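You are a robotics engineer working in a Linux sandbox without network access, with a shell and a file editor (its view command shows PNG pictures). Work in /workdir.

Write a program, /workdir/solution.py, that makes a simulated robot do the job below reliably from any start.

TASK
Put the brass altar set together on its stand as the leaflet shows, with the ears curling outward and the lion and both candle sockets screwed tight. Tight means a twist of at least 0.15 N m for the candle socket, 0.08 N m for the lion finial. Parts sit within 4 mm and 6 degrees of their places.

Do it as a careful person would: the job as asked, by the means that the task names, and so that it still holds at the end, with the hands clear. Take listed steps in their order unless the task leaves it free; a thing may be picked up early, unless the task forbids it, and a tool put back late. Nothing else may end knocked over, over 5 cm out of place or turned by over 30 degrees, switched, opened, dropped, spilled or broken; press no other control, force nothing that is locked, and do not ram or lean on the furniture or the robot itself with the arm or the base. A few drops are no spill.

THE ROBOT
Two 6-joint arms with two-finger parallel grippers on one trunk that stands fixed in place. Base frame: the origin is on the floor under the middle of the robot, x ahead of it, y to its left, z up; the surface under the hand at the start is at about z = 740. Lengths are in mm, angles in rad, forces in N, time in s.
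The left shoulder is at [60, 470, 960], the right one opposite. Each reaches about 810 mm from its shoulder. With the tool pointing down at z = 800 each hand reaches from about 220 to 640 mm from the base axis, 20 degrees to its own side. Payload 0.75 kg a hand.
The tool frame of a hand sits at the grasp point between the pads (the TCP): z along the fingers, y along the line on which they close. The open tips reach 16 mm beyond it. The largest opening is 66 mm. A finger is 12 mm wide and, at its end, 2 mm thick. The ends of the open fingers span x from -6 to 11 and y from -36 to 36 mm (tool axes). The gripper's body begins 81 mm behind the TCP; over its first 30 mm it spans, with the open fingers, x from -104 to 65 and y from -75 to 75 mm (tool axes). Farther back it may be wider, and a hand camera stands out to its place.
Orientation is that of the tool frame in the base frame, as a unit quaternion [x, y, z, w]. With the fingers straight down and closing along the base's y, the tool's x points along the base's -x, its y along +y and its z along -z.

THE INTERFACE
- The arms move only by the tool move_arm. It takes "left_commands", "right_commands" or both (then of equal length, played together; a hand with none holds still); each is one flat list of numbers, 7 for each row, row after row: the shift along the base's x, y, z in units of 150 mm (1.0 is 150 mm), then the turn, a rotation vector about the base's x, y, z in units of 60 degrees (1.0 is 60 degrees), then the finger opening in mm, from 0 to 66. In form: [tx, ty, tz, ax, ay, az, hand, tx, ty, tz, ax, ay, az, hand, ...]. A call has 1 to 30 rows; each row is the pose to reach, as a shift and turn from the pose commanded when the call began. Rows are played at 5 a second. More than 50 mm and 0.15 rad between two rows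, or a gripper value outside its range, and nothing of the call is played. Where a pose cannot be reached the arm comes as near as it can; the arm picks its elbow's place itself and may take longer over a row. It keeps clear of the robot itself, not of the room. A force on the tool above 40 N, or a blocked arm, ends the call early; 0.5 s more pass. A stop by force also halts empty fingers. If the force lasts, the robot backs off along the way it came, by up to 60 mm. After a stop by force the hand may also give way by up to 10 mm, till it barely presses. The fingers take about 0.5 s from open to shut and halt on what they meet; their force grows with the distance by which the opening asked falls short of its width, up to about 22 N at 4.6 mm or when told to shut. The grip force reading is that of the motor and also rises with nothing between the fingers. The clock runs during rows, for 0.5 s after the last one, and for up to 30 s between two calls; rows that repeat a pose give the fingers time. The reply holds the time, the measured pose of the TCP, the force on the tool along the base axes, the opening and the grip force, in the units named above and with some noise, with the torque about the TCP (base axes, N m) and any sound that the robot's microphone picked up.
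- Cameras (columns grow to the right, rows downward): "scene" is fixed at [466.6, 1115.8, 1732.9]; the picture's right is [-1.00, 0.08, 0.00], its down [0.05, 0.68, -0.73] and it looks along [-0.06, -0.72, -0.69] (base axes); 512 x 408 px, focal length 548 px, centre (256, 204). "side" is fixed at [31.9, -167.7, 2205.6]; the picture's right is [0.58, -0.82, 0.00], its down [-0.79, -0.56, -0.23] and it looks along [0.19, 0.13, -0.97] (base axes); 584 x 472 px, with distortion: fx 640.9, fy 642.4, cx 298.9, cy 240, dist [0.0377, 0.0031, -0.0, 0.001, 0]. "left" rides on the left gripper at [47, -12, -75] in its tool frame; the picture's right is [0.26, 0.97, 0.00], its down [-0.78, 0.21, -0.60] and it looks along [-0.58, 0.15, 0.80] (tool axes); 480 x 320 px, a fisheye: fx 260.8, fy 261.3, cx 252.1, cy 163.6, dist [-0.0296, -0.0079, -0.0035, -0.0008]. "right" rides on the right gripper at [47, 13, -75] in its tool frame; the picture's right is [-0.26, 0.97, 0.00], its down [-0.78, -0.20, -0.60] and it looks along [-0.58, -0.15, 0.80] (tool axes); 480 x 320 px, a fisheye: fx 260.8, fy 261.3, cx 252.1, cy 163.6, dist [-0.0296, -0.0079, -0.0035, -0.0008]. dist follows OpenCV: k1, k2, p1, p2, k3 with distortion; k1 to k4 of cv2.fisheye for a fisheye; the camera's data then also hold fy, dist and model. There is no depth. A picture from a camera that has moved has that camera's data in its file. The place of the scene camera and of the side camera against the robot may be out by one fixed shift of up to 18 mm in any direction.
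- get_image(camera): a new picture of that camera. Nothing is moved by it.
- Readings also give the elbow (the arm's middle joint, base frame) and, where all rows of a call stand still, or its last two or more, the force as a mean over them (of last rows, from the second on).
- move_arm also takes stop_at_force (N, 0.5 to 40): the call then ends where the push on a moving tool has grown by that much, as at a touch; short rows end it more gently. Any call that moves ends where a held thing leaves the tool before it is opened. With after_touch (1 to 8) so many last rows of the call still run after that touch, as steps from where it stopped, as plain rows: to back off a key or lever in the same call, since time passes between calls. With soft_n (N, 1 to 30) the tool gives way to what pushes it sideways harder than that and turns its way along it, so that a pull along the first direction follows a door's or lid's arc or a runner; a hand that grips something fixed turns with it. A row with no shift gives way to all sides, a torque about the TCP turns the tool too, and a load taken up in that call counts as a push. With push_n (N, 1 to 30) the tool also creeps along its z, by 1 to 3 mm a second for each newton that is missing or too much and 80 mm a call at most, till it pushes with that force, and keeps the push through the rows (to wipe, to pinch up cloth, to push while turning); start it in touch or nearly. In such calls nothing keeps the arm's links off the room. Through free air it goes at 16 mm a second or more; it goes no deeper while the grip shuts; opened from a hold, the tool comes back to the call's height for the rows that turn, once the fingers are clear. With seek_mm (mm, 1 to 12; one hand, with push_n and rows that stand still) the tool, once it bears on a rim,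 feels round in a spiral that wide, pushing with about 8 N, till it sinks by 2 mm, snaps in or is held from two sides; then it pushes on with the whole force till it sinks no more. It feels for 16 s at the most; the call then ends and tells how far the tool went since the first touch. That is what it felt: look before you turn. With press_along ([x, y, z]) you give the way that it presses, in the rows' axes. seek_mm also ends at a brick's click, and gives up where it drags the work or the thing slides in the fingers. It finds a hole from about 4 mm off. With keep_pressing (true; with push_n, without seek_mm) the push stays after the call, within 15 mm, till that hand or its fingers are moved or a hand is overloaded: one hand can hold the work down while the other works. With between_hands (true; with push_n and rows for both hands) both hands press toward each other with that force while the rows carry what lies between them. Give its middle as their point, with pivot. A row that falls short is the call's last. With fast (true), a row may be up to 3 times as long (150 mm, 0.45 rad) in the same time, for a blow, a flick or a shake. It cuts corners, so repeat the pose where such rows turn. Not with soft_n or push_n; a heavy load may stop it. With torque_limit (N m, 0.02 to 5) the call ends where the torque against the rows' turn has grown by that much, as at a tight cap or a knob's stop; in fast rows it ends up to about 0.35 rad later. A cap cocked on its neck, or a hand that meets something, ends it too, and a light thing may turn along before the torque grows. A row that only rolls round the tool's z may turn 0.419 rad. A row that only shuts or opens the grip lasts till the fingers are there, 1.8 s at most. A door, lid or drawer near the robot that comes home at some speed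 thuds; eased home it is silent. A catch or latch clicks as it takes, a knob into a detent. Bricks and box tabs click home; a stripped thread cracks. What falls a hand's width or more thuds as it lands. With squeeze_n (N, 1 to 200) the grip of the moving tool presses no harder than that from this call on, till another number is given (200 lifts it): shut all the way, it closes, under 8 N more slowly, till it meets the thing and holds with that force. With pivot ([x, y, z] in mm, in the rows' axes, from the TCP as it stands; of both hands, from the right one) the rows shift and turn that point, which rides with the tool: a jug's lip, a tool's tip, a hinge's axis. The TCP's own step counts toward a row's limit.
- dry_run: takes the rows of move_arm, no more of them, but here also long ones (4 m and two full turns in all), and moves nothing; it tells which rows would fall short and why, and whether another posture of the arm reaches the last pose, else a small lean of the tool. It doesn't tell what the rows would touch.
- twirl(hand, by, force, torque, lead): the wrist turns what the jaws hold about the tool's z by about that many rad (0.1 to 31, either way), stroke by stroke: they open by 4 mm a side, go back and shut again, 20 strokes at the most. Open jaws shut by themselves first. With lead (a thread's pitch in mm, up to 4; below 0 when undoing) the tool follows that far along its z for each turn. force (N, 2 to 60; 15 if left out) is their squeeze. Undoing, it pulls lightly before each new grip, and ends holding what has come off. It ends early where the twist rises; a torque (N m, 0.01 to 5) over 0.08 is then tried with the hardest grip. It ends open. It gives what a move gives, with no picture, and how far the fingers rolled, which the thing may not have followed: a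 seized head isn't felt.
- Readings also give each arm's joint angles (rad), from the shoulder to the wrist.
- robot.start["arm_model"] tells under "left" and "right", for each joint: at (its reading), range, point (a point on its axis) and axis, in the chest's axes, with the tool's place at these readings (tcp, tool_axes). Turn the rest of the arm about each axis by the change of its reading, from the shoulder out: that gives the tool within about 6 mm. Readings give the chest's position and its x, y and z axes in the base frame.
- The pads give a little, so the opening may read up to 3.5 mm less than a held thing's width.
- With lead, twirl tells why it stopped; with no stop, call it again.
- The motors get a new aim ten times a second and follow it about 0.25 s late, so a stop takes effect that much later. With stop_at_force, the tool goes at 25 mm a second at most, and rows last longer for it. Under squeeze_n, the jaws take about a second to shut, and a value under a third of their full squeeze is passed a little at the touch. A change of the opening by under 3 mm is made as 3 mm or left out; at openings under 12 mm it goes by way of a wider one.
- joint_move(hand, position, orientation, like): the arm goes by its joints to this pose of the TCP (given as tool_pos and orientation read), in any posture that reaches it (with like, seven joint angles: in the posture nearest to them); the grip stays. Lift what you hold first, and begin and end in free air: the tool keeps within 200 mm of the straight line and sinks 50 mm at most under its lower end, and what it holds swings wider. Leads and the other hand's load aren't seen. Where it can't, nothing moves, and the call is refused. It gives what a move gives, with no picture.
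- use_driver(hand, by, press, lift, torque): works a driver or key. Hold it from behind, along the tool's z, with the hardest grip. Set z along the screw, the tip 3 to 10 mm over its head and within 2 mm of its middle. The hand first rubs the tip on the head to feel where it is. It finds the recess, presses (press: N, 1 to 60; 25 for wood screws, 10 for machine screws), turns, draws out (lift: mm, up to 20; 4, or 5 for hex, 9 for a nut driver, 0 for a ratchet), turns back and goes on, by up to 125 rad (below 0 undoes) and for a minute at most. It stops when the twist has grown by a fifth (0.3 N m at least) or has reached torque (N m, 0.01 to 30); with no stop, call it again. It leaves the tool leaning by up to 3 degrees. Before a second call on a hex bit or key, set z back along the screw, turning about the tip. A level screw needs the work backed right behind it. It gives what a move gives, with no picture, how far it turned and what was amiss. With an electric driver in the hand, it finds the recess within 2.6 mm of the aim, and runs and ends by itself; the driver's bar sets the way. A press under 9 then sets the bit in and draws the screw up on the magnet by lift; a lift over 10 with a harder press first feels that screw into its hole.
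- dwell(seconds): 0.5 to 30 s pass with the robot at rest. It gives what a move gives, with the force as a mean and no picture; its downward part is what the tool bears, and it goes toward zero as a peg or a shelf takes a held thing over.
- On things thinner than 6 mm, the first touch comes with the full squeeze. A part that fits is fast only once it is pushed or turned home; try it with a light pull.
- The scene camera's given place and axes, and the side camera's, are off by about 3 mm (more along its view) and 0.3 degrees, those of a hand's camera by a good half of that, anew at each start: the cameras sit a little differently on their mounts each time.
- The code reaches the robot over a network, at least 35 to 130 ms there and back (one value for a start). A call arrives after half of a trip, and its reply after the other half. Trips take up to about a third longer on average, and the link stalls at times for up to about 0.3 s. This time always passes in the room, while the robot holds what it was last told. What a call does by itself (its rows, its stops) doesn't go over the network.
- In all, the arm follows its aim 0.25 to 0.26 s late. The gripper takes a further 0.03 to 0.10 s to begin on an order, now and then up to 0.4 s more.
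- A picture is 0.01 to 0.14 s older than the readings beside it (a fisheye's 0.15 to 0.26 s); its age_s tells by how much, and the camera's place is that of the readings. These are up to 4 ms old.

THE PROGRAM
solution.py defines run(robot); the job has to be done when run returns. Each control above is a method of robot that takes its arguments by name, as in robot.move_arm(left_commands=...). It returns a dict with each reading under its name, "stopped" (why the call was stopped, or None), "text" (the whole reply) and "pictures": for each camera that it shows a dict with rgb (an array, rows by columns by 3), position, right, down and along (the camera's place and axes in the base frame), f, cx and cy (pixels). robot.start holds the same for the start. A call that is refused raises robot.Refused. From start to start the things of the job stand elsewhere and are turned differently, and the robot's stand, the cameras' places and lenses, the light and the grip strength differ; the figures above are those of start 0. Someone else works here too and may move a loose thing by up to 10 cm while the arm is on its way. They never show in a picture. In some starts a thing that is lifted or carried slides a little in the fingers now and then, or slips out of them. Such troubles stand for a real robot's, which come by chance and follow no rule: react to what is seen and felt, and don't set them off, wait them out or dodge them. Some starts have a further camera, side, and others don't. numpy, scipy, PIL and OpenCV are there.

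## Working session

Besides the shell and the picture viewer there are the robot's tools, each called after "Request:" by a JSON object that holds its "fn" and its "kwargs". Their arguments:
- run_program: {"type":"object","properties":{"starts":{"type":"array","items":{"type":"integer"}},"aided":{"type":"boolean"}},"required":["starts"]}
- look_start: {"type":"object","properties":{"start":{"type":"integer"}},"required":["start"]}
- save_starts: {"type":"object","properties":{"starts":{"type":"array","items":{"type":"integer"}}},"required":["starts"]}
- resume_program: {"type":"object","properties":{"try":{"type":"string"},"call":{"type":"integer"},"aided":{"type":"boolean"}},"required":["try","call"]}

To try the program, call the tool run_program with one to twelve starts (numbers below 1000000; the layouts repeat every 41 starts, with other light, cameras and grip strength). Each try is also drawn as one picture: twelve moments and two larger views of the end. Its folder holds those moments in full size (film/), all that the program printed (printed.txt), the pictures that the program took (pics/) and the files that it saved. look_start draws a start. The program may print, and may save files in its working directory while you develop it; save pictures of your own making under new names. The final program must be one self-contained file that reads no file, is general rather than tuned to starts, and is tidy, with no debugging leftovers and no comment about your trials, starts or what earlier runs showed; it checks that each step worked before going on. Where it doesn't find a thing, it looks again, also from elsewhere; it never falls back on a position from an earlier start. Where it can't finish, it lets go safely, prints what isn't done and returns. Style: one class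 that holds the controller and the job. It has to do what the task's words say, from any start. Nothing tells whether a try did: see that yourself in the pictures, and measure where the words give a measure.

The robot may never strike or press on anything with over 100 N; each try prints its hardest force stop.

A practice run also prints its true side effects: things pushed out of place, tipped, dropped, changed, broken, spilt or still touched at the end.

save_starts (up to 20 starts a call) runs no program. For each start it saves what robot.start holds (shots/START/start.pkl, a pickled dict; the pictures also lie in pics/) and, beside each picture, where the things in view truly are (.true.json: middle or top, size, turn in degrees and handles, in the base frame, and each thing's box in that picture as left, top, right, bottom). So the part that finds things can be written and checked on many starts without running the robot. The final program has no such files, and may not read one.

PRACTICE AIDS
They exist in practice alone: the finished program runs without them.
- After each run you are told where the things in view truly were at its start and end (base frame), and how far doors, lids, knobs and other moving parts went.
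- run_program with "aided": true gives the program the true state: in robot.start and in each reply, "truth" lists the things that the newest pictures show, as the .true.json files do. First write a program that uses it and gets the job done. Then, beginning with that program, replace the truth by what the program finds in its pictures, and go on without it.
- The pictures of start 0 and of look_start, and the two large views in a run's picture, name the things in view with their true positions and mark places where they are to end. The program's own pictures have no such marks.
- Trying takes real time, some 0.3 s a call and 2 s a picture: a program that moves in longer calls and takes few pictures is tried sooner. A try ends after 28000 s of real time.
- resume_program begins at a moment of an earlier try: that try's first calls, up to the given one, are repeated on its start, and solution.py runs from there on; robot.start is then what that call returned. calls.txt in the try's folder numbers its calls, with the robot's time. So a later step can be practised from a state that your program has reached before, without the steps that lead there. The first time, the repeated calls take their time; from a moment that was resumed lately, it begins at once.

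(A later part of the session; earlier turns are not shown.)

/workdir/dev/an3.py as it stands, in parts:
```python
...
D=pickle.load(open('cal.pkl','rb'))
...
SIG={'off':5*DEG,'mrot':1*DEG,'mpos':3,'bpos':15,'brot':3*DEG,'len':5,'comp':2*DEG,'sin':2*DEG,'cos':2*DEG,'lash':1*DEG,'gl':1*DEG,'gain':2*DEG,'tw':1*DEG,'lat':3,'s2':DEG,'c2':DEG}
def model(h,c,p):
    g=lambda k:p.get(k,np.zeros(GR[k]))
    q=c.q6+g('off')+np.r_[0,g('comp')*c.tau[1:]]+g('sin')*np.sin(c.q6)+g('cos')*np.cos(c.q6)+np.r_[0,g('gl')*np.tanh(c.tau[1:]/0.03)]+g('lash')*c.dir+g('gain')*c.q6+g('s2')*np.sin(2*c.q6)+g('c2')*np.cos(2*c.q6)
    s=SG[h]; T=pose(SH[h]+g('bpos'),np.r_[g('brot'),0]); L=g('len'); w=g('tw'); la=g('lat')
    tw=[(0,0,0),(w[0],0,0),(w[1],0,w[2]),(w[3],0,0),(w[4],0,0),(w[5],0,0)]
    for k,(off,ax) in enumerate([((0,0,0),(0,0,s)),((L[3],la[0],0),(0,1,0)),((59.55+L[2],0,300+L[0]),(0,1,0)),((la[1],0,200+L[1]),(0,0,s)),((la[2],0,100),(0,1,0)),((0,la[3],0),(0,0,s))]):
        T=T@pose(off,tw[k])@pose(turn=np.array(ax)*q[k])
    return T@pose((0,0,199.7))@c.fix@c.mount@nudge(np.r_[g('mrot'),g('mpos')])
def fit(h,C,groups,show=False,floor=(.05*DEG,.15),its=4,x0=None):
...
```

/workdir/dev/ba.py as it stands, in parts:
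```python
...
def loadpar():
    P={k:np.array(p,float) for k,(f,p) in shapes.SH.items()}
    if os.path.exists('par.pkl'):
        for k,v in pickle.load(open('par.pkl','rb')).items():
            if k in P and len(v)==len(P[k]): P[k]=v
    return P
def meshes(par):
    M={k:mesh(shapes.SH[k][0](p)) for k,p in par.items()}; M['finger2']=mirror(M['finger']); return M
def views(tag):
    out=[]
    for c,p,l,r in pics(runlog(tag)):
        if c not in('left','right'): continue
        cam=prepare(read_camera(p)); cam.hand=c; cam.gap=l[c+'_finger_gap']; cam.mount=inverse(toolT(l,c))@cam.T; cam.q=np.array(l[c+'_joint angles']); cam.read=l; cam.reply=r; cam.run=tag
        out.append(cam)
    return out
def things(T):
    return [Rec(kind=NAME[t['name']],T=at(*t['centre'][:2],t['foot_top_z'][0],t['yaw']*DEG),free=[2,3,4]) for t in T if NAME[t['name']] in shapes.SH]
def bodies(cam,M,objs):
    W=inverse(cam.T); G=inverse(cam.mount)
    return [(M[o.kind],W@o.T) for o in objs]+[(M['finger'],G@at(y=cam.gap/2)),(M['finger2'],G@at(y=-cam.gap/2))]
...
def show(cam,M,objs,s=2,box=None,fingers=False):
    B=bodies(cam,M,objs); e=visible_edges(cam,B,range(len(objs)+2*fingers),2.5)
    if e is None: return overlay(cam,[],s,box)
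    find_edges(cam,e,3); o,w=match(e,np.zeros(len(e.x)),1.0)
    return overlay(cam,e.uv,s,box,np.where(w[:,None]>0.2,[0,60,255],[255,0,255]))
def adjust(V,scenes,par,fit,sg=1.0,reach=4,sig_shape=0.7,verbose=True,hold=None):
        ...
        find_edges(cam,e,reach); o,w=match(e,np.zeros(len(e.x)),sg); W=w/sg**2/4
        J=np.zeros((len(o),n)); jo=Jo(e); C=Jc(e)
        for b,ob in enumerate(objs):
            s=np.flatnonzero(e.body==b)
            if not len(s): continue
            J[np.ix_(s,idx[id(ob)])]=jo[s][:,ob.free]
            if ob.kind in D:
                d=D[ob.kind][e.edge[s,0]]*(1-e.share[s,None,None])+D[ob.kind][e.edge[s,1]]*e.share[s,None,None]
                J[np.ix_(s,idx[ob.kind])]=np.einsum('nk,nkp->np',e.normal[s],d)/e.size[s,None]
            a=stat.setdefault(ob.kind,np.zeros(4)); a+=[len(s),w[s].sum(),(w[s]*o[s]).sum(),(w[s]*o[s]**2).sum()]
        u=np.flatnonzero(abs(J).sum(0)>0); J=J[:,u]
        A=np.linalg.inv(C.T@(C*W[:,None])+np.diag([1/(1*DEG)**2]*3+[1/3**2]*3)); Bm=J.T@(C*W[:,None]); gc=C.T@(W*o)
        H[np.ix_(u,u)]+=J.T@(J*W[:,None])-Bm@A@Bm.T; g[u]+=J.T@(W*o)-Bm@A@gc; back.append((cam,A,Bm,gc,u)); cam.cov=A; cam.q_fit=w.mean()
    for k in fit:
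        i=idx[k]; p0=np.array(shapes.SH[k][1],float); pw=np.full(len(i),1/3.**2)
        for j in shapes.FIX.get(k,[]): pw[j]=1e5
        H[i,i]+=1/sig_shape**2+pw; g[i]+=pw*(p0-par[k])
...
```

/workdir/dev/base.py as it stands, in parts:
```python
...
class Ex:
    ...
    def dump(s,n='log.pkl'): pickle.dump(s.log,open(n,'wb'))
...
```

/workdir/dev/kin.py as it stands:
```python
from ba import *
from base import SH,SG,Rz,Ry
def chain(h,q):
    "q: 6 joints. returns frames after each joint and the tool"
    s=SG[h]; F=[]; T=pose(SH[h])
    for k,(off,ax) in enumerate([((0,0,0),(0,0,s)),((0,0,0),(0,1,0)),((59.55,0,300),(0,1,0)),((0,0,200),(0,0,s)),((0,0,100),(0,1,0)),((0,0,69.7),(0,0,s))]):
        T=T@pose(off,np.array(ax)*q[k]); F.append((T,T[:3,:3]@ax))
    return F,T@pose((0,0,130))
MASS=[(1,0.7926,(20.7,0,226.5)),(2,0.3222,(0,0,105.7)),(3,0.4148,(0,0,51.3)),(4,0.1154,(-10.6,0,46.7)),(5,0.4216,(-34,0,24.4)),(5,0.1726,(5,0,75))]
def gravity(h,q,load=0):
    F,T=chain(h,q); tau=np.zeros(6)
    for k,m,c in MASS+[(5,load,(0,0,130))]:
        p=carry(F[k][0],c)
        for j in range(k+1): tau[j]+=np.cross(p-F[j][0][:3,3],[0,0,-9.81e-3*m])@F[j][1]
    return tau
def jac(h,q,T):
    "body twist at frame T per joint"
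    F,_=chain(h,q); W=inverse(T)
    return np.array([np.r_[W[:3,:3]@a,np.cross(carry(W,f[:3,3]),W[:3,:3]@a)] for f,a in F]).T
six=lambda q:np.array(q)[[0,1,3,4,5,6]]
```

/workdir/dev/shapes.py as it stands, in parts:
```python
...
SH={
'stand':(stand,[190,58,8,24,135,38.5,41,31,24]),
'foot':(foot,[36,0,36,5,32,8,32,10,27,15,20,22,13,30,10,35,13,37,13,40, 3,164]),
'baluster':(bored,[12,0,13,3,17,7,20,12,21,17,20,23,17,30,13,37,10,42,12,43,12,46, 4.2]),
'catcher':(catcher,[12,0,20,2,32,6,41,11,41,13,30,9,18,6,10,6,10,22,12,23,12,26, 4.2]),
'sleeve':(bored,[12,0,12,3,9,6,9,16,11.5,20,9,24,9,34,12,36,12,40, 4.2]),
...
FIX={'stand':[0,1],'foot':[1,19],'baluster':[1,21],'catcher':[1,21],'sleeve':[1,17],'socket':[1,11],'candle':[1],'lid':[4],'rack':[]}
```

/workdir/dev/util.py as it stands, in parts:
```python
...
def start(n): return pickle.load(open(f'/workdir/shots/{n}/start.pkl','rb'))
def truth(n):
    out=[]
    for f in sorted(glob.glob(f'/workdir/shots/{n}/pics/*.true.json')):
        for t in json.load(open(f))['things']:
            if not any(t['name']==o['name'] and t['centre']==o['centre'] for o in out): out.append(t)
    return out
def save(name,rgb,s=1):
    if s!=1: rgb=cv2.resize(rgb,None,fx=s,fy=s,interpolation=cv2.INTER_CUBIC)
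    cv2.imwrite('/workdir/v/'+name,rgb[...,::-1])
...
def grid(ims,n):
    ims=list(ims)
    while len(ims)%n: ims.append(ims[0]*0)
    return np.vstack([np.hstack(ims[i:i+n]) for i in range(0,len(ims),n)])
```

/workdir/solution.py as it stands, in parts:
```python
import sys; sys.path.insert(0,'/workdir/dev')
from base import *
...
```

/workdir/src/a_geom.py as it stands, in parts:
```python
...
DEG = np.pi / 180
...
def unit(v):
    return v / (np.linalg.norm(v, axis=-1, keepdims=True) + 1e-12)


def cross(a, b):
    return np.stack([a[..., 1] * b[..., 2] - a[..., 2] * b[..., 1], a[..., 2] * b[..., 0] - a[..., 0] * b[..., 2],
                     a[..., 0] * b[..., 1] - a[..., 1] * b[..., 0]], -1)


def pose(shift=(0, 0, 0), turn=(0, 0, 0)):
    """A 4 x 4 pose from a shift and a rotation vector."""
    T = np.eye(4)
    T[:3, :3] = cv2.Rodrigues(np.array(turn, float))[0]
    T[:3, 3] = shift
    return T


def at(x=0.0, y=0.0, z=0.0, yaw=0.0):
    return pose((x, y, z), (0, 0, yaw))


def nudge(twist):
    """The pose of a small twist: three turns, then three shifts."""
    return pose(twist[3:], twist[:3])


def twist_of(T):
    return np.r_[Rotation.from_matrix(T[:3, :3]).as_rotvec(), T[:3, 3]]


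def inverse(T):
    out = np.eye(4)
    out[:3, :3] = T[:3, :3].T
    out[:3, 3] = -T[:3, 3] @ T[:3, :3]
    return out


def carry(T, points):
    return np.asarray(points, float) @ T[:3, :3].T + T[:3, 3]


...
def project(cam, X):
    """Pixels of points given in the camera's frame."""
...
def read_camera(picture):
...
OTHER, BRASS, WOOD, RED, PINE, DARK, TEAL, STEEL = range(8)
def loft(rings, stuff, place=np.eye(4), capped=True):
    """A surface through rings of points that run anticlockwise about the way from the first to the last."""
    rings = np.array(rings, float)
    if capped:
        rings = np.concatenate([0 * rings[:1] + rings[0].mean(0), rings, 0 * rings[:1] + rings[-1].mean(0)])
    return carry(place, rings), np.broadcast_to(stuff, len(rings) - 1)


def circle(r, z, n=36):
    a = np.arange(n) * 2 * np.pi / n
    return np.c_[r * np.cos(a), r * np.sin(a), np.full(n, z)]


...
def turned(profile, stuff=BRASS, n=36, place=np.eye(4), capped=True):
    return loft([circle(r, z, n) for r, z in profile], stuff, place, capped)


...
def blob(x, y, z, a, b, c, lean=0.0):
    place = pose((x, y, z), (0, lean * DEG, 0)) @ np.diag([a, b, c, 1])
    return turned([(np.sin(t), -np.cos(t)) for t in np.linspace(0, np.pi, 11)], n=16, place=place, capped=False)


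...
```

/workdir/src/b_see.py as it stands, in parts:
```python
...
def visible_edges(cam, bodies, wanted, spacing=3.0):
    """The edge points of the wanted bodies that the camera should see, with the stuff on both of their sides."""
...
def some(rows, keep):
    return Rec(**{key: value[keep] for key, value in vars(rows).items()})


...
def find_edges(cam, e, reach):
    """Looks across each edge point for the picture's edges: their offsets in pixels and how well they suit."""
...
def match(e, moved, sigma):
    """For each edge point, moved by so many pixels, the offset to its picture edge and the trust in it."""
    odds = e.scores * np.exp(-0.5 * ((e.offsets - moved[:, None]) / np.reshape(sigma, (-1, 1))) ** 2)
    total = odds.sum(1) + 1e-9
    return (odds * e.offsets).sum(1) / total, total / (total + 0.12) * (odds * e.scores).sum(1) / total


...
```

```bash
cd /workdir/dev
cat > cal2.py <<'EOF'
from an3 import *
import io, contextlib
b=['off','mrot','mpos','bpos','brot']
SIG['mrot']=0.2*DEG
P={k:fit(k[1],C,b)[0] for k,C in D.items()}
pickle.dump(P,open('calp.pkl','wb'))
EOF
python cal2.py >/dev/null; cat > cv.py <<'EOF'
from an3 import *
P=pickle.load(open('calp.pkl','rb'))
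def calviews(run):
    V=views(run)
    for c in V:
        c.q6=six(c.q); c.tau=gravity(c.hand,c.q6); c.dir=np.zeros(6); c.fix=inverse(chain(c.hand,c.q6)[1])@c.given@inverse(c.mount)
        c.T=model(c.hand,c,P[run,c.hand]); c.mp=P[run,c.hand]
    return V
def rectify(cam,target,up,half,n=300):
    "virtual pinhole view centred on target, half mm wide"
    z=unit(np.array(target,float)-cam.T[:3,3]); x=unit(np.cross(z,up)); y=np.cross(z,x)
    g=np.linspace(-half,half,n); X=np.array(target)+g[None,:,None]*x+g[:,None,None]*y
    uv=project(cam,carry(inverse(cam.T),X)).astype(np.float32)
    return cv2.remap(cam.rgb,uv,None,cv2.INTER_CUBIC)
def plane(cam,T,xs,zs):
    X=carry(T,np.stack(np.broadcast_arrays(xs[None],0,zs[:,None]),-1))
    return cv2.remap(cam.rgb,project(cam,carry(inverse(cam.T),X)).astype(np.float32),None,cv2.INTER_CUBIC)
def seeing(V,p,maxd=260):
    out=[]
    for c in V:
        X=carry(inverse(c.T),p); uv=project(c,X)
        if X[2]>0 and 50<uv[0]<430 and 40<uv[1]<280 and np.linalg.norm(X)<maxd: out.append((np.linalg.norm(X),c))
    return [c for d,c in sorted(out,key=lambda x:x[0])]
RUNS={'007_start0':0,'009_start3':3,'009_start5':5,'009_start8':8,'009_start12':12}
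EOF
cat > /tmp/t.py <<'EOF'
import sys; sys.path.insert(0,'/workdir/dev')
from cv import *
ims=[]
for run,n in RUNS.items():
    V=calviews(run); E=[t for t in truth(n) if 'ear' in t['name']]
    if n==3: print(E)
    c0=(np.array(E[0]['centre'])+E[1]['centre'])/2; T=at(c0[0],c0[1],740,E[0]['yaw']*DEG)
    C=[c for c in seeing(V,c0,330) if abs(carry(inverse(T),c.T[:3,3])[1])>75]
    C.sort(key=lambda c:np.linalg.norm(c.T[:3,3]-c0)**2/abs(carry(inverse(T),c.T[:3,3])[1]))
    for c in C[:2]:
        im=plane(c,T,np.arange(-60,60,0.3),np.arange(100,-5,-0.3)); cv2.putText(im,f'{n} {carry(inverse(T),c.T[:3,3]).round()}',(5,15),0,0.5,(255,255,255)); ims.append(im)
save('a.png',grid(ims[:9],3))
EOF
python /tmp/t.py
```

```text
[{'name': 'burner ear', 'centre': [248.0, -192.0, 787.0], 'size': [34.0, 8.0, 83.0], 'yaw': -92.0, 'tilt': 3, 'foot_top_z': [745.0, 830.0], 'box': [10, -44, 57, 3]}, {'name': 'burner ear', 'centre': [246.0, -248.0, 787.0], 'size': [34.0, 8.0, 83.0], 'yaw': -92.0, 'tilt': 3, 'foot_top_z': [745.0, 830.0], 'box': [15, -25, 32, -7]}]
```

View /workdir/v/a.png

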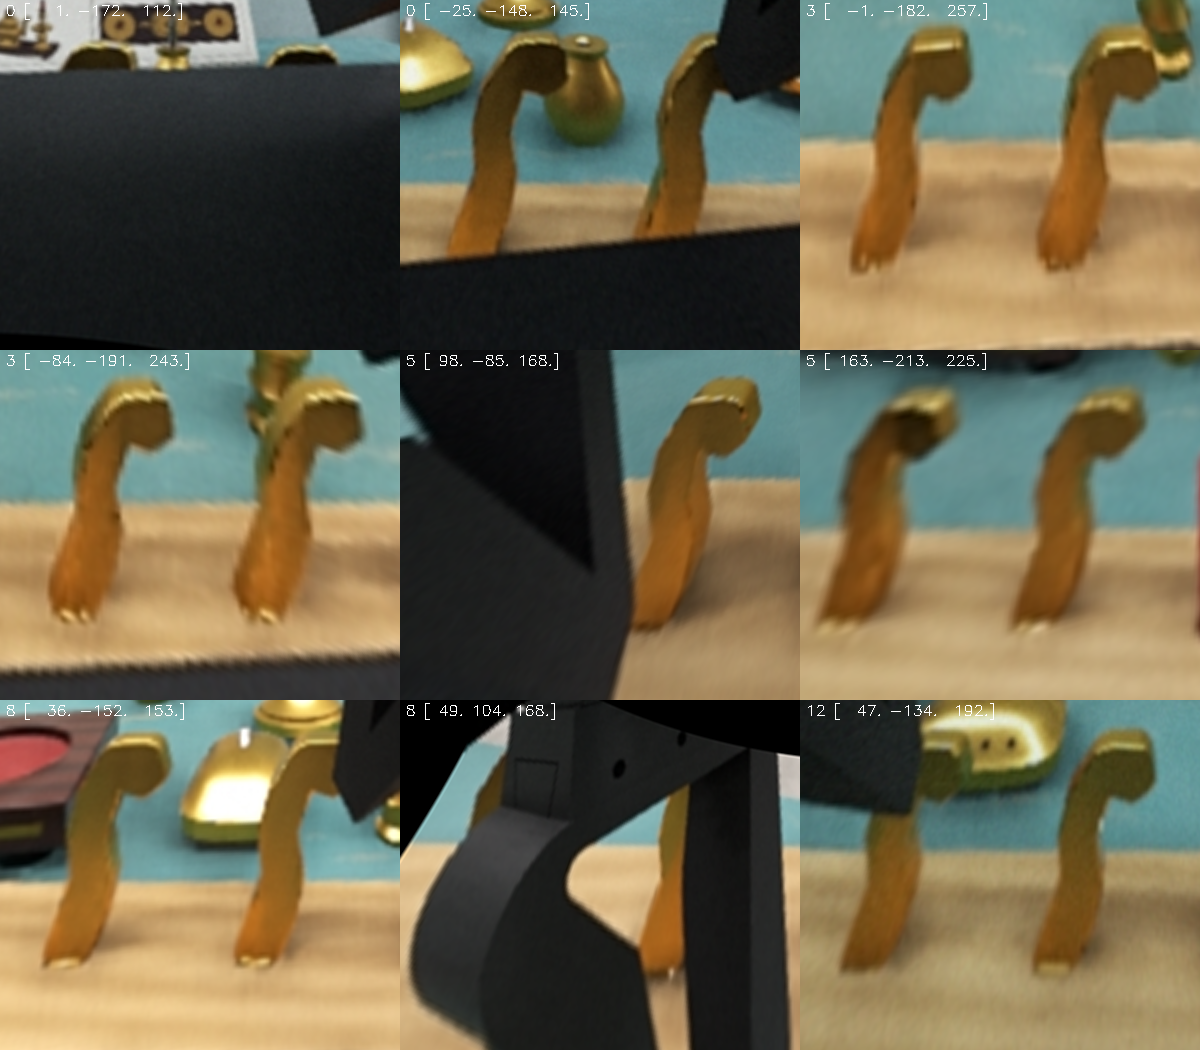

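```bash
cd /workdir/dev && cat > /tmp/t.py <<'EOF'
import sys; sys.path.insert(0,'/workdir/dev')
from cv import *
ims=[]
LI={'007_start0':(252,16),'009_start3':(493,189),'009_start8':(608,4),'009_start12':(242,68)}
for run,p in LI.items():
    V=calviews(run); p=np.r_[p,752]
    for c in seeing(V,p,330)[:5]:
        T=pose((p[0],p[1],752),(-np.pi/2,0,0))
        im=plane(c,T,np.arange(-45,45,0.375),np.arange(45,-45,-0.375)); cv2.putText(im,f'{run[9:]} {(c.T[:3,3]-p).round()}',(2,12),0,0.4,(255,255,255)); ims.append(im)
    while len(ims)%5: ims.append(ims[0]*0)
save('a.png',grid(ims,5))
EOF
python /tmp/t.py
```

```text
(no output)
```

View /workdir/v/a.png

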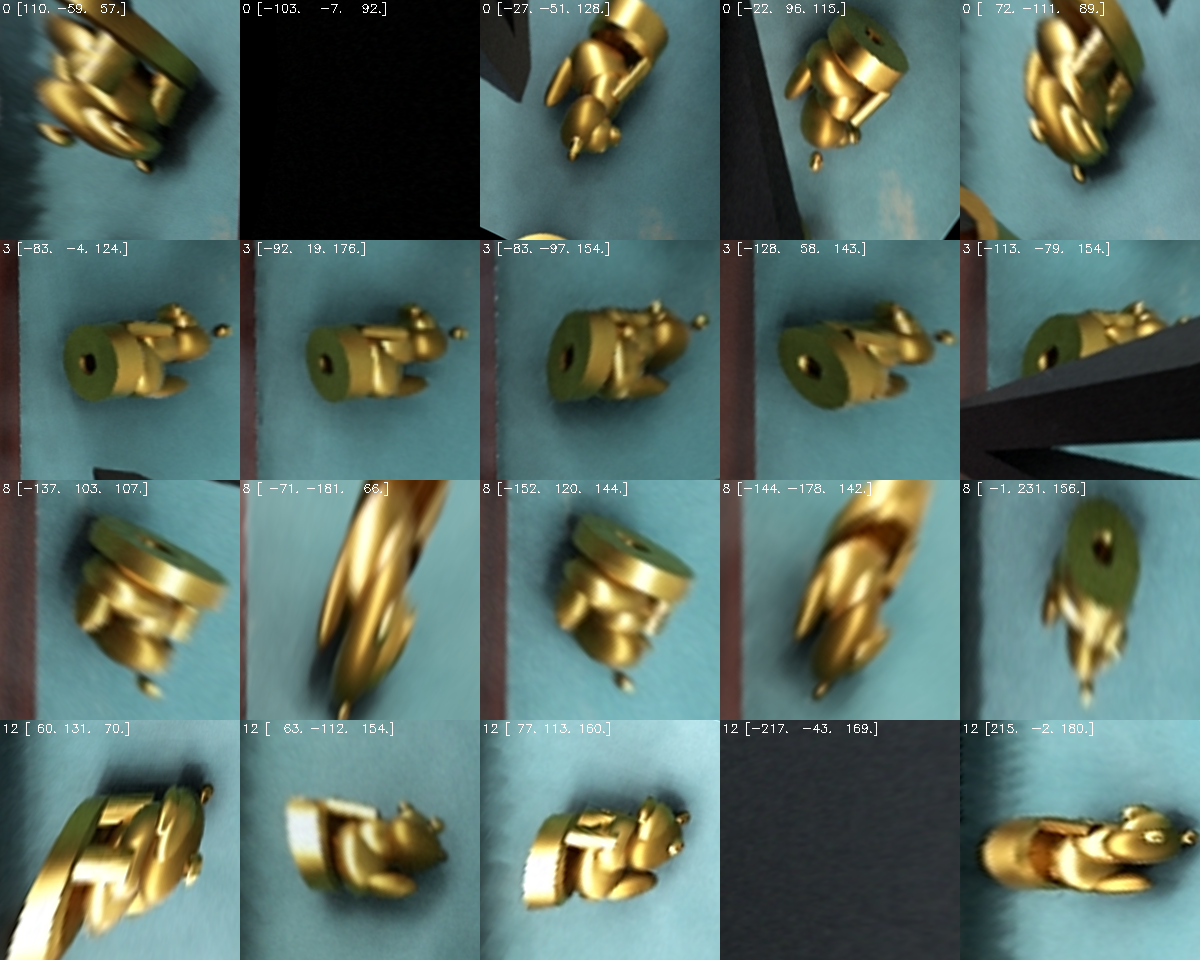

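```bash
cd /workdir/dev && cat >> shapes.py <<'EOF'
def ear(p):
    t=p[0]; return [loft([[(x1,t,z1),(x0,t,z0),(x0,-t,z0),(x1,-t,z1)] for x0,z0,x1,z1 in np.reshape(p[1:],(-1,4))],BRASS)]
def lion(p):
    r,h,hr=p[:3]; out=[turned([(hr,5),(hr,0),(r,0),(r,h)])]
    for x,z,a,b,c,l in np.reshape(p[3:33],(-1,6)): out.append(blob(x,0,z,a,b,c,l*4))
    for s in (-1,1):
        x,y,z,a=p[33:37]; out.append(blob(x,s*y,z,a,a,a))
        x,y,z,a,x1=p[37:42]; out.append(loft([circle(a,h,12)+[x,s*y,0],circle(a,z,12)+[x1,s*y,0]],BRASS))
    return out
SH['lion']=(lion,[15,9,3, -3,17,11,10,7,0, 1,25,8,8,9,0, 3,36,9,10,9,0, 11,35,4,5,4,0, -11,27,3.5,3.5,9,0, 3,7,45,2.3, 10,5,26,2.5,9])
SH['ear']=(ear,[4, -4.5,0,4.5,0, -4.5,19.5,4.5,19.5, -6,20,6,20, 1.5,38,13,36, 4.5,46,15,46, 2.5,57,13.5,57, 4.5,69,14,66, 10,80,17,71, 19,83,22,68, 27,80,28,71])
FIX['ear']=[1,2,3,4,5,7]; FIX['lion']=[]
EOF
cat > fit2.py <<'EOF'
from cv import *
par=loadpar(); M=meshes(par)
def lying(x,y,yaw,tilt=5*DEG): return at(x,y,755,yaw)@pose(turn=(0,tilt,0))@np.array([[0,0,1,-20],[1,0,0,0],[0,1,0,0],[0,0,0,1.]])
LI={'007_start0':(252,18,-122),'009_start3':(499,189,5),'009_start8':(608,2,-112),'009_start12':(240,68,3)}
VV=[];scenes={}
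for run,n in RUNS.items():
    V=calviews(run); T=truth(n); objs=[o for o in things(T) if o.kind not in('ear','candle','sleeve')]
    for o in objs:
        o.T0=o.T.copy()
        if o.kind not in('stand','burner','lid'): o.free=[3,4]
    pts=[]
    if run in LI:
        x,y,a=LI[run]; objs.append(Rec(kind='lion',T=lying(x,y,a*DEG),free=list(range(6)))); pts.append([x,y,752])
    if n:
        C=[t for t in T if 'altar candle' in t['name']]; c=(np.array(C[0]['centre'])+C[1]['centre'])/2; R=at(c[0],c[1],740,C[0]['yaw']*DEG)
        objs.append(Rec(kind='rack',T=R,free=[2,3,4])); pts.append([c[0],c[1],780])
        for t in T:
            if 'ear' in t['name']: objs.append(Rec(kind='ear',T=at(*t['centre'][:2],745,t['yaw']*DEG)@at(-13.5)@pose(turn=(0,3*DEG,0)),free=[0,1,2,3,4]))
            if t in C: objs.append(Rec(kind='candle',T=at(*t['centre'][:2],745),free=[3,4]))
    scenes[run]=objs
    use={id(c):c for p in pts for c in seeing(V,np.array(p,float),340) if np.mean(c.colour.max(2)<50)<0.42}
    VV+=use.values()
print(len(VV))
for sg,reach in ((3,7),(2,7),(1.5,5)): adjust(VV,scenes,par,[],sg,reach)
for sg,reach in ((2,7),(2,7),(1.5,5),(1.5,5),(1.5,5),(1,4),(1,4),(1,4),(.8,3),(.8,3)): adjust(VV,scenes,par,['lion','ear','rack'],sg,reach,verbose=sg<1)
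for k in ('lion','ear','rack'): print(k,par[k].round(1))
pickle.dump(par,open('par.pkl','wb')); M=meshes(par); ims=[]
for run,objs in scenes.items():
    R=[o for o in objs if o.kind=='rack']
    for o in objs:
        if o.kind=='lion':
            print(run,'lion',o.T[:3,3],'up in lion',o.T[2,:3])
            p=carry(o.T,[0,0,22])
            for c in seeing([c for c in VV if c.run==run],p)[:3]:
                X=carry(inverse(c.T),p); uv=project(c,X); w=int(36*260/np.linalg.norm(X)); ims.append(cv2.resize(show(c,M,objs,3,(uv[0],uv[1],w)),(280,280),interpolation=cv2.INTER_AREA))
        if o.kind in('ear','candle'): t=twist_of(inverse(R[0].T)@o.T); print(run,o.kind,t[:3]/DEG,t[3:])
        if o.kind=='rack':
            p=carry(o.T,[0,0,45])
            for c in seeing([c for c in VV if c.run==run],p,340)[:1]:
                X=carry(inverse(c.T),p); uv=project(c,X); w=int(100*260/np.linalg.norm(X)); ims.append(cv2.resize(show(c,M,objs,2,(uv[0],uv[1],w)),(280,280),interpolation=cv2.INTER_AREA))
save('a.png',grid(ims,4))
for c in VV: del c.colour,c.stuff,c.valid; c.reply=None
pickle.dump((VV,scenes),open('ba2.pkl','wb'))
EOF
time python fit2.py
```

```text
123
stand:0.34/-0.23/1.03 foot:0.43/-0.20/0.82 catcher:0.43/-0.09/0.83 lid:0.52/-0.02/0.88 socket:0.49/-0.13/0.83 lion:0.33/-0.14/2.07 baluster:0.55/-0.09/0.67 burner:0.40/-0.16/0.86 rack:0.38/+1.86/2.88 candle:0.54/-0.05/0.85 ear:0.22/+0.17/1.52
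stand:0.33/-0.12/0.64 foot:0.43/-0.15/0.62 catcher:0.42/-0.04/0.56 lid:0.53/-0.03/0.67 socket:0.49/-0.07/0.59 lion:0.33/-0.01/1.39 baluster:0.55/-0.09/0.54 burner:0.40/-0.11/0.69 rack:0.32/+1.35/2.25 candle:0.54/-0.18/0.67 ear:0.21/+0.12/1.01
stand:0.32/-0.08/0.49 foot:0.42/-0.11/0.55 catcher:0.42/-0.03/0.52 lid:0.52/-0.03/0.62 socket:0.49/-0.04/0.50 lion:0.33/+0.00/1.07 baluster:0.55/-0.09/0.51 burner:0.39/-0.07/0.62 rack:0.26/+0.88/1.73 candle:0.53/-0.20/0.71 ear:0.21/+0.10/0.85
stand:0.31/-0.06/0.36 foot:0.40/-0.02/0.43 catcher:0.40/-0.02/0.40 lid:0.49/+0.03/0.51 socket:0.47/+0.01/0.38 lion:0.35/-0.00/0.56 baluster:0.53/-0.03/0.40 burner:0.36/-0.03/0.49 rack:0.48/-0.04/0.26 candle:0.53/-0.04/0.33 ear:0.20/-0.02/0.47
stand:0.31/-0.05/0.36 foot:0.40/-0.02/0.43 catcher:0.40/-0.02/0.40 lid:0.49/+0.03/0.51 socket:0.47/+0.01/0.38 lion:0.36/-0.01/0.53 baluster:0.53/-0.03/0.40 burner:0.36/-0.03/0.49 rack:0.48/-0.04/0.26 candle:0.53/-0.04/0.33 ear:0.20/-0.01/0.47
lion [ 13.8   9.5   3.8  -3.5  18.7  12.1   9.    7.8   0.4   3.4  25.5   8.7   8.6   9.1   0.1   4.2  37.5   9.5   9.6  11.5  -0.6  12.5  36.9   5.7   5.    4.1   0.  -12.5  28.6   3.8   3.7  10.6   0.
   5.2   7.8  48.1   2.3  10.9   6.1  26.9   2.5   7.9]
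ear [ 3.8 -4.5 -0.   4.5  0.  -4.5 19.3  4.5 19.2 -6.1 19.9  7.  19.3  0.  38.5 13.8 35.6  2.3 45.7 13.7 45.7  1.2 57.2 12.4 56.9  4.1 69.  14.8 65.8 11.9 82.4 16.8 70.  19.5 84.7 22.7 67.7 28.1 82.2
 29.4 72.9]
rack [100.1  30.1  24.1]
007_start0 lion [262.55  47.71 755.66] up in lion [-0.08  0.97 -0.24]
009_start3 lion [478.81 187.83 755.42] up in lion [-0.01  0.99 -0.15]
009_start3 candle [ 0.    0.   91.96] [-79.98  -0.09   5.  ]
009_start3 candle [ 0.    0.   91.96] [79.99 -0.    5.  ]
009_start3 ear [0.17 0.77 0.84] [-32.76  -0.07   4.92]
009_start3 ear [0.21 0.92 0.29] [22.95  0.21  4.92]
009_start5 candle [ 0.    0.   84.06] [-80.06  -0.07   5.  ]
009_start5 candle [ 0.    0.   84.06] [80.22 -0.07  5.  ]
009_start5 ear [-0.53  0.4  -0.05] [-32.28  -0.73   4.95]
009_start5 ear [-0.12  0.5   0.18] [23.73 -0.28  4.9 ]
009_start8 lion [617.01  27.48 755.19] up in lion [-0.01  0.99 -0.13]
009_start8 candle [  0.     0.   100.58] [-80.06  -0.03   5.  ]
009_start8 candle [  0.     0.   100.58] [80.31 -0.11  5.  ]
009_start8 ear [ 0.04  0.58 -0.47] [-32.32   0.06   4.9 ]
009_start8 ear [0.02 0.79 0.23] [23.54 -0.03  4.95]
009_start12 lion [223.22  63.59 754.99] up in lion [-0.03  0.99 -0.12]
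009_start12 candle [ 0.    0.   88.91] [-80.    -0.09   5.  ]
009_start12 candle [ 0.    0.   88.91] [80.18 -0.09  5.  ]
009_start12 ear [-0.05  0.29 -0.49] [-32.08  -0.06   4.87]
009_start12 ear [0.37 0.94 0.58] [23.14  0.25  4.94]
real	0m33.191s
user	0m58.047s
sys	0m1.385s
```

View /workdir/v/a.png

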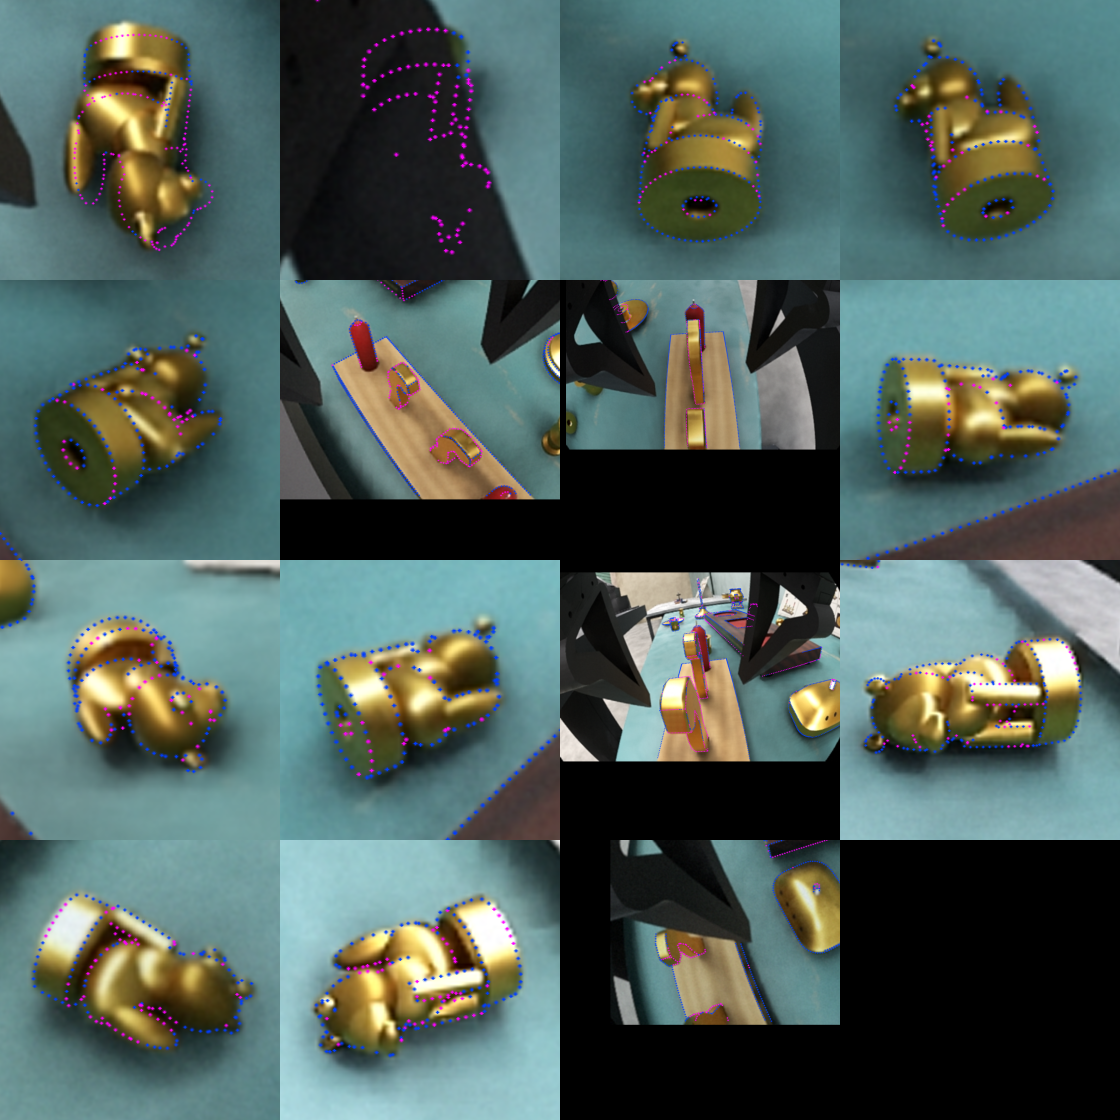

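```bash
cd /workdir/dev && cat > /tmp/t.py <<'EOF'
import sys; sys.path.insert(0,'/workdir/dev')
from cv import *
P['008_start0','left']=P['007_start0','left']; P['008_start0','right']=P['007_start0','right']
V=calviews('008_start0'); par=loadpar(); M=meshes(par); ims=[]
print([(i,c.hand[0],c.gap) for i,c in enumerate(V[:21])])
for i in (0,3,6,9):
    c=V[i]; c.mount=c.mount@nudge(np.r_[c.mp['mrot'],c.mp['mpos']])
    ims.append(show(c,M,[],2,None,True)[130:640,100:860])
save('a.png',grid(ims,2))
EOF
python /tmp/t.py
```

```text
[(0, 'l', 66.0), (1, 'l', 52.0), (2, 'l', 40.0), (3, 'l', 28.1), (4, 'l', 16.1), (5, 'l', 6.0), (6, 'l', 0.0), (7, 'r', 66.0), (8, 'r', 52.0), (9, 'r', 40.0), (10, 'r', 28.1), (11, 'r', 16.1), (12, 'r', 6.0), (13, 'r', 0.0), (14, 'l', 65.7), (15, 'l', 65.7), (16, 'l', 65.7), (17, 'l', 65.7), (18, 'l', 65.7), (19, 'l', 65.7), (20, 'l', 65.7)]
```

View /workdir/v/a.png

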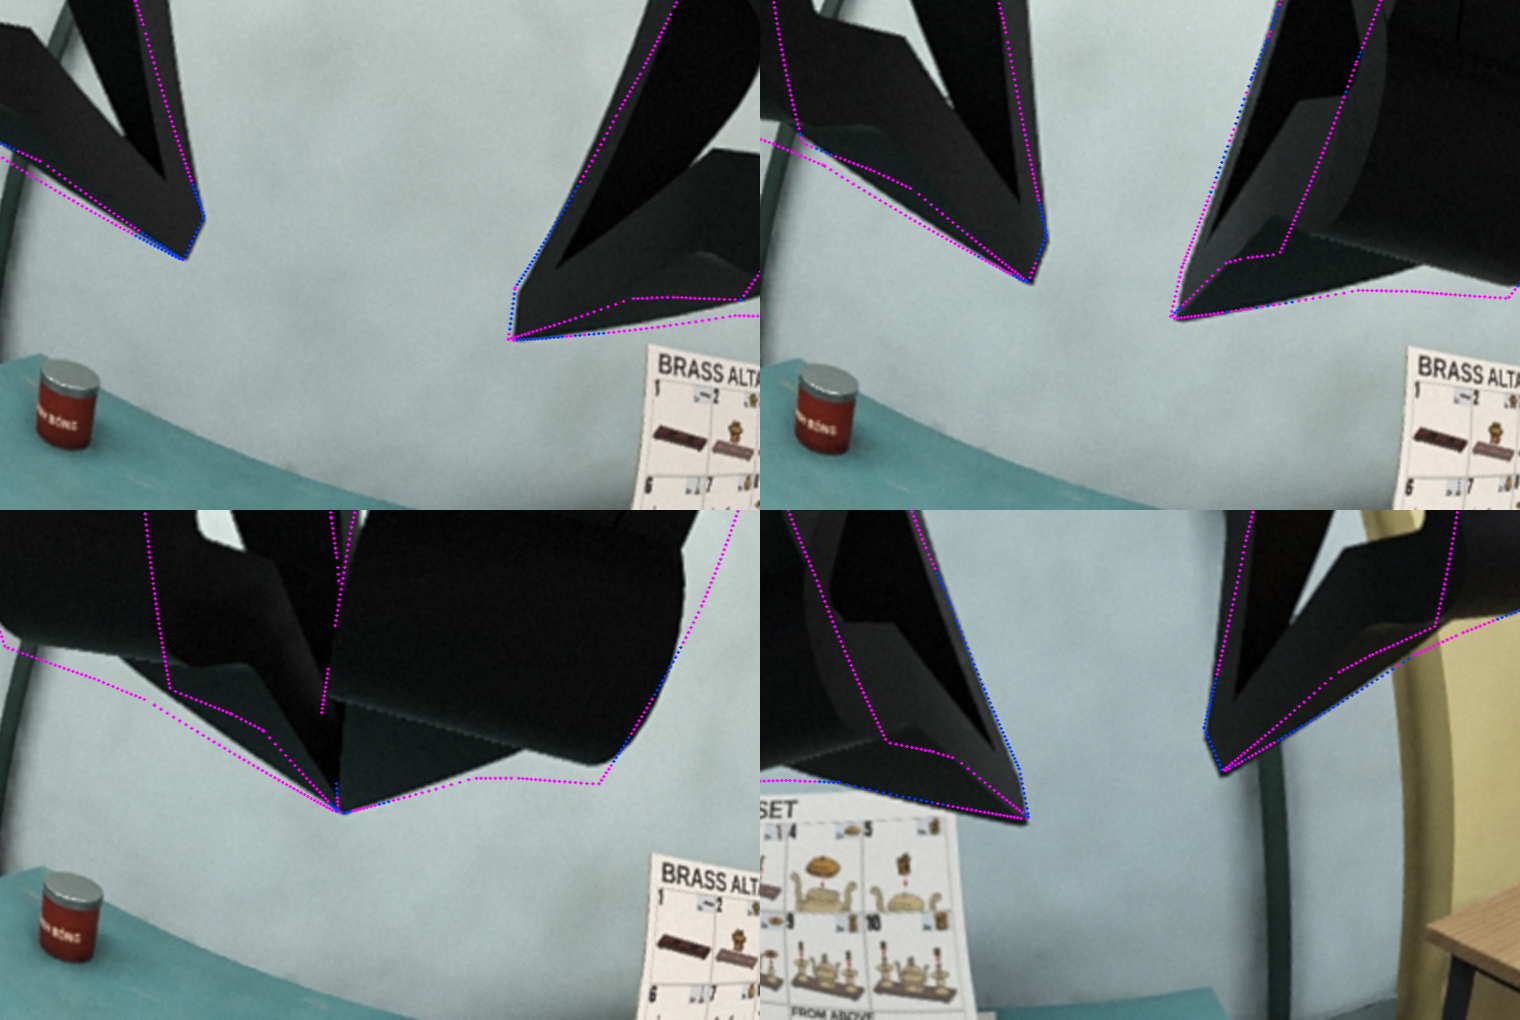

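```bash
cd /workdir/dev && cat >> shapes.py <<'EOF'
def finger(p):
    # rings along tool z for the +y finger: z, x back, x front, y inner, y outer at back, y outer at front
    return [loft([[(x1,y2,z),(x0,y1,z),(x0,y0,z),(x1,y0,z)] for z,x0,x1,y0,y1,y2 in np.reshape(p,(-1,6))],DARK)]
SH['finger']=(finger,[-80,-14,14,7,29,29, -58,-14,22,6,27,27, -45,-13,27,5,25,25, -35,-12,24,4.5,22,22, -28,-11,18,4,19,19, 16,-3,8,0,1,1])
EOF
cat > fit3.py <<'EOF'
from cv import *
P['008_start0','left']=P['007_start0','left']; P['008_start0','right']=P['007_start0','right']
par=loadpar(); par['finger']=np.array(shapes.SH['finger'][1],float); V=calviews('008_start0')[:14]
for c in V: c.inst=('007_start0',c.hand)
for run in list(RUNS)[1:]:
    W=calviews(run)
    for h in('left','right'):
        C=sorted([c for c in W if c.hand==h and abs(c.gap-66)<0.4],key=lambda c:-np.mean(c.colour.max(2)>70))[:3]
        for c in C: c.inst=(run,h)
        V+=C
inst=sorted({c.inst for c in V}); sh={k:np.zeros(3) for k in inst}; n=len(par['finger'])
for c in V:
    c.m0=c.mount@nudge(np.r_[c.mp['mrot'],c.mp['mpos']])
    # give the share of the roll that was booked on the mount back to the joint
for it,(sg,reach) in enumerate([(5,14)]*3+[(3,9)]*3+[(1.5,5)]*4+[(1,4)]*3):
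    M=meshes(par); p=par['finger']; Dv=np.stack([(np.concatenate([r.reshape(-1,3) for r,_ in shapes.finger(p+1e-3*np.eye(n)[i])])-M['finger'].V)/1e-3 for i in range(n)],-1)
    N=n+3*len(inst); H=np.zeros((N,N)); g=np.zeros(N); st=[]
    for c in V:
        c.mount=pose(-sh[c.inst])@c.m0
        e=visible_edges(c,bodies(c,M,[]),[0,1]); e=some(e,e.outline&(e.outer!=DARK)); find_edges(c,e,reach); o,w=match(e,np.zeros(len(e.x)),sg)
        d=Dv[e.edge[:,0]]*(1-e.share[:,None,None])+Dv[e.edge[:,1]]*e.share[:,None,None]; d[e.body==1,1]*=-1
        J=np.zeros((len(o),N)); J[:,:n]=np.einsum('nk,nkp->np',e.normal,d)/e.size[:,None]; k=n+3*inst.index(c.inst); J[:,k:k+3]=e.normal/e.size[:,None]
        W=w/sg**2/8; H+=J.T@(J*W[:,None]); g+=J.T@(W*o); st.append((w.mean(),np.sqrt((w*o*o).sum()/w.sum())))
    pw=np.r_[np.full(n,1/1.5**2),np.full(N-n,1/0.7**2)]; pw[n-6]=100; pw[n-3]=100 if 0 else pw[n-3]
    x=np.linalg.solve(H+np.diag(pw+1),g+pw*(np.r_[shapes.SH['finger'][1],np.zeros(N-n)]-np.r_[p,np.concatenate([sh[k] for k in inst])]))
    par['finger']=p+x[:n]
    for i,k in enumerate(inst): sh[k]+=x[n+3*i:n+3*i+3]
print(np.mean(st,0)); print(par['finger'].reshape(-1,6))
for k in inst: c=[c for c in V if c.inst==k][0]; print(k,'finger shift',sh[k],'mount err (tool axes)',c.m0[:3,:3]@P[k]['mpos'],'mount',c.m0[:3,3])
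pickle.dump(par,open('par.pkl','wb')); M=meshes(par)
save('a.png',grid([show(V[i],M,[],2,None,True)[130:640,100:860] for i in (0,3,6,9)],2),0.7)
EOF
python fit3.py
```

```text
[0.41 0.78]
[[-80.34 -14.12  15.81   7.92  29.    29.08]
 [-60.72 -15.97  20.15   6.43  27.    26.14]
 [-50.25 -23.82  29.89   6.04  25.    25.62]
 [-35.2  -19.07  19.28   4.89  22.    22.77]
 [-26.23 -15.98  17.33   4.05  19.    19.76]
 [ 16.02  -1.1    8.83  -0.06   1.     1.59]]
('007_start0', 'left') finger shift [-0.69 -0.78 -0.3 ] mount err (tool axes) [-1.43 -0.12  0.03] mount [ 45.13 -13.39 -74.87]
('007_start0', 'right') finger shift [0.01 0.48 1.22] mount err (tool axes) [ 2.68  1.1  -3.33] mount [ 49.96  13.81 -77.24]
('009_start12', 'left') finger shift [-0.98  0.83 -0.27] mount err (tool axes) [-0.54  0.05 -0.5 ] mount [ 46.26 -11.8  -76.03]
('009_start12', 'right') finger shift [-0.78  1.02 -0.17] mount err (tool axes) [-0.09  1.16 -1.16] mount [ 47.06  14.29 -76.05]
('009_start3', 'left') finger shift [-0.62  0.76 -0.62] mount err (tool axes) [-0.23  0.36  1.3 ] mount [ 47.17 -11.24 -74.51]
('009_start3', 'right') finger shift [-0.52  0.89  0.55] mount err (tool axes) [1.1  0.43 0.29] mount [ 48.22  13.54 -74.68]
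('009_start5', 'left') finger shift [-0.6  -0.75 -0.66] mount err (tool axes) [ 1.95 -0.55 -0.45] mount [ 49.07 -14.06 -75.92]
('009_start5', 'right') finger shift [-0.98  0.15  0.12] mount err (tool axes) [ 1.28 -0.15 -3.33] mount [ 48.43  11.64 -77.31]
('009_start8', 'left') finger shift [-0.71  0.78 -0.95] mount err (tool axes) [-0.86  0.93 -1.5 ] mount [ 46.8  -11.02 -77.15]
('009_start8', 'right') finger shift [0.34 0.95 0.38] mount err (tool axes) [ 2.8   2.21 -2.98] mount [ 50.96  14.72 -78.73]
```

View /workdir/v/a.png

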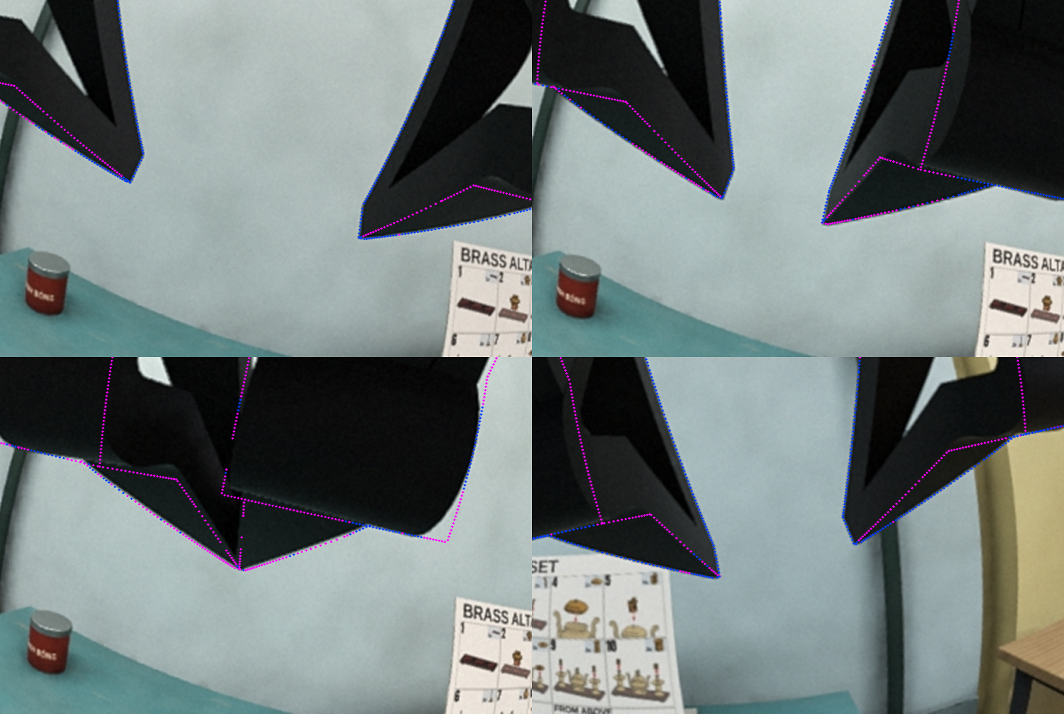

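```bash
cd /workdir/dev && cat > /tmp/t.py <<'EOF'
import sys; sys.path.insert(0,'/workdir/dev')
from cv import *
def top(cam,z,xs,ys):
    X=np.stack(np.broadcast_arrays(xs[:,None],ys[None],z),-1)
    return cv2.remap(cam.rgb,project(cam,carry(inverse(cam.T),X)).astype(np.float32),None,cv2.INTER_CUBIC)
ims=[]
for n,c in ((3,'side'),(3,'scene'),(20,'side'),(20,'scene')):
    cam=read_camera(start(n)['pictures'][c]); print(cam.T[:3,3])
    im=top(cam,833.,np.arange(400,-200,-2.),np.arange(750,-750,-2.)); im=(255*(im/255.)**0.55).astype(np.uint8)
    for x in range(-100,400,100): cv2.line(im,(0,(400-x)//2),(750,(400-x)//2),(255,0,0) if x==200 else (0,160,0),1)
    for y in range(-700,750,100): cv2.line(im,((750-y)//2,0),((750-y)//2,8),(255,0,0) if y==0 else (0,160,0),1)
    ims.append(im)
save('a.png',grid(ims,2))
EOF
python /tmp/t.py
```

```text
[ -12.2 -125.7 1860.1]
[  677.7 -1083.7  1596.1]
[ 424.2   96.9 1914.7]
[ 236.1  643.6 1650.6]
```

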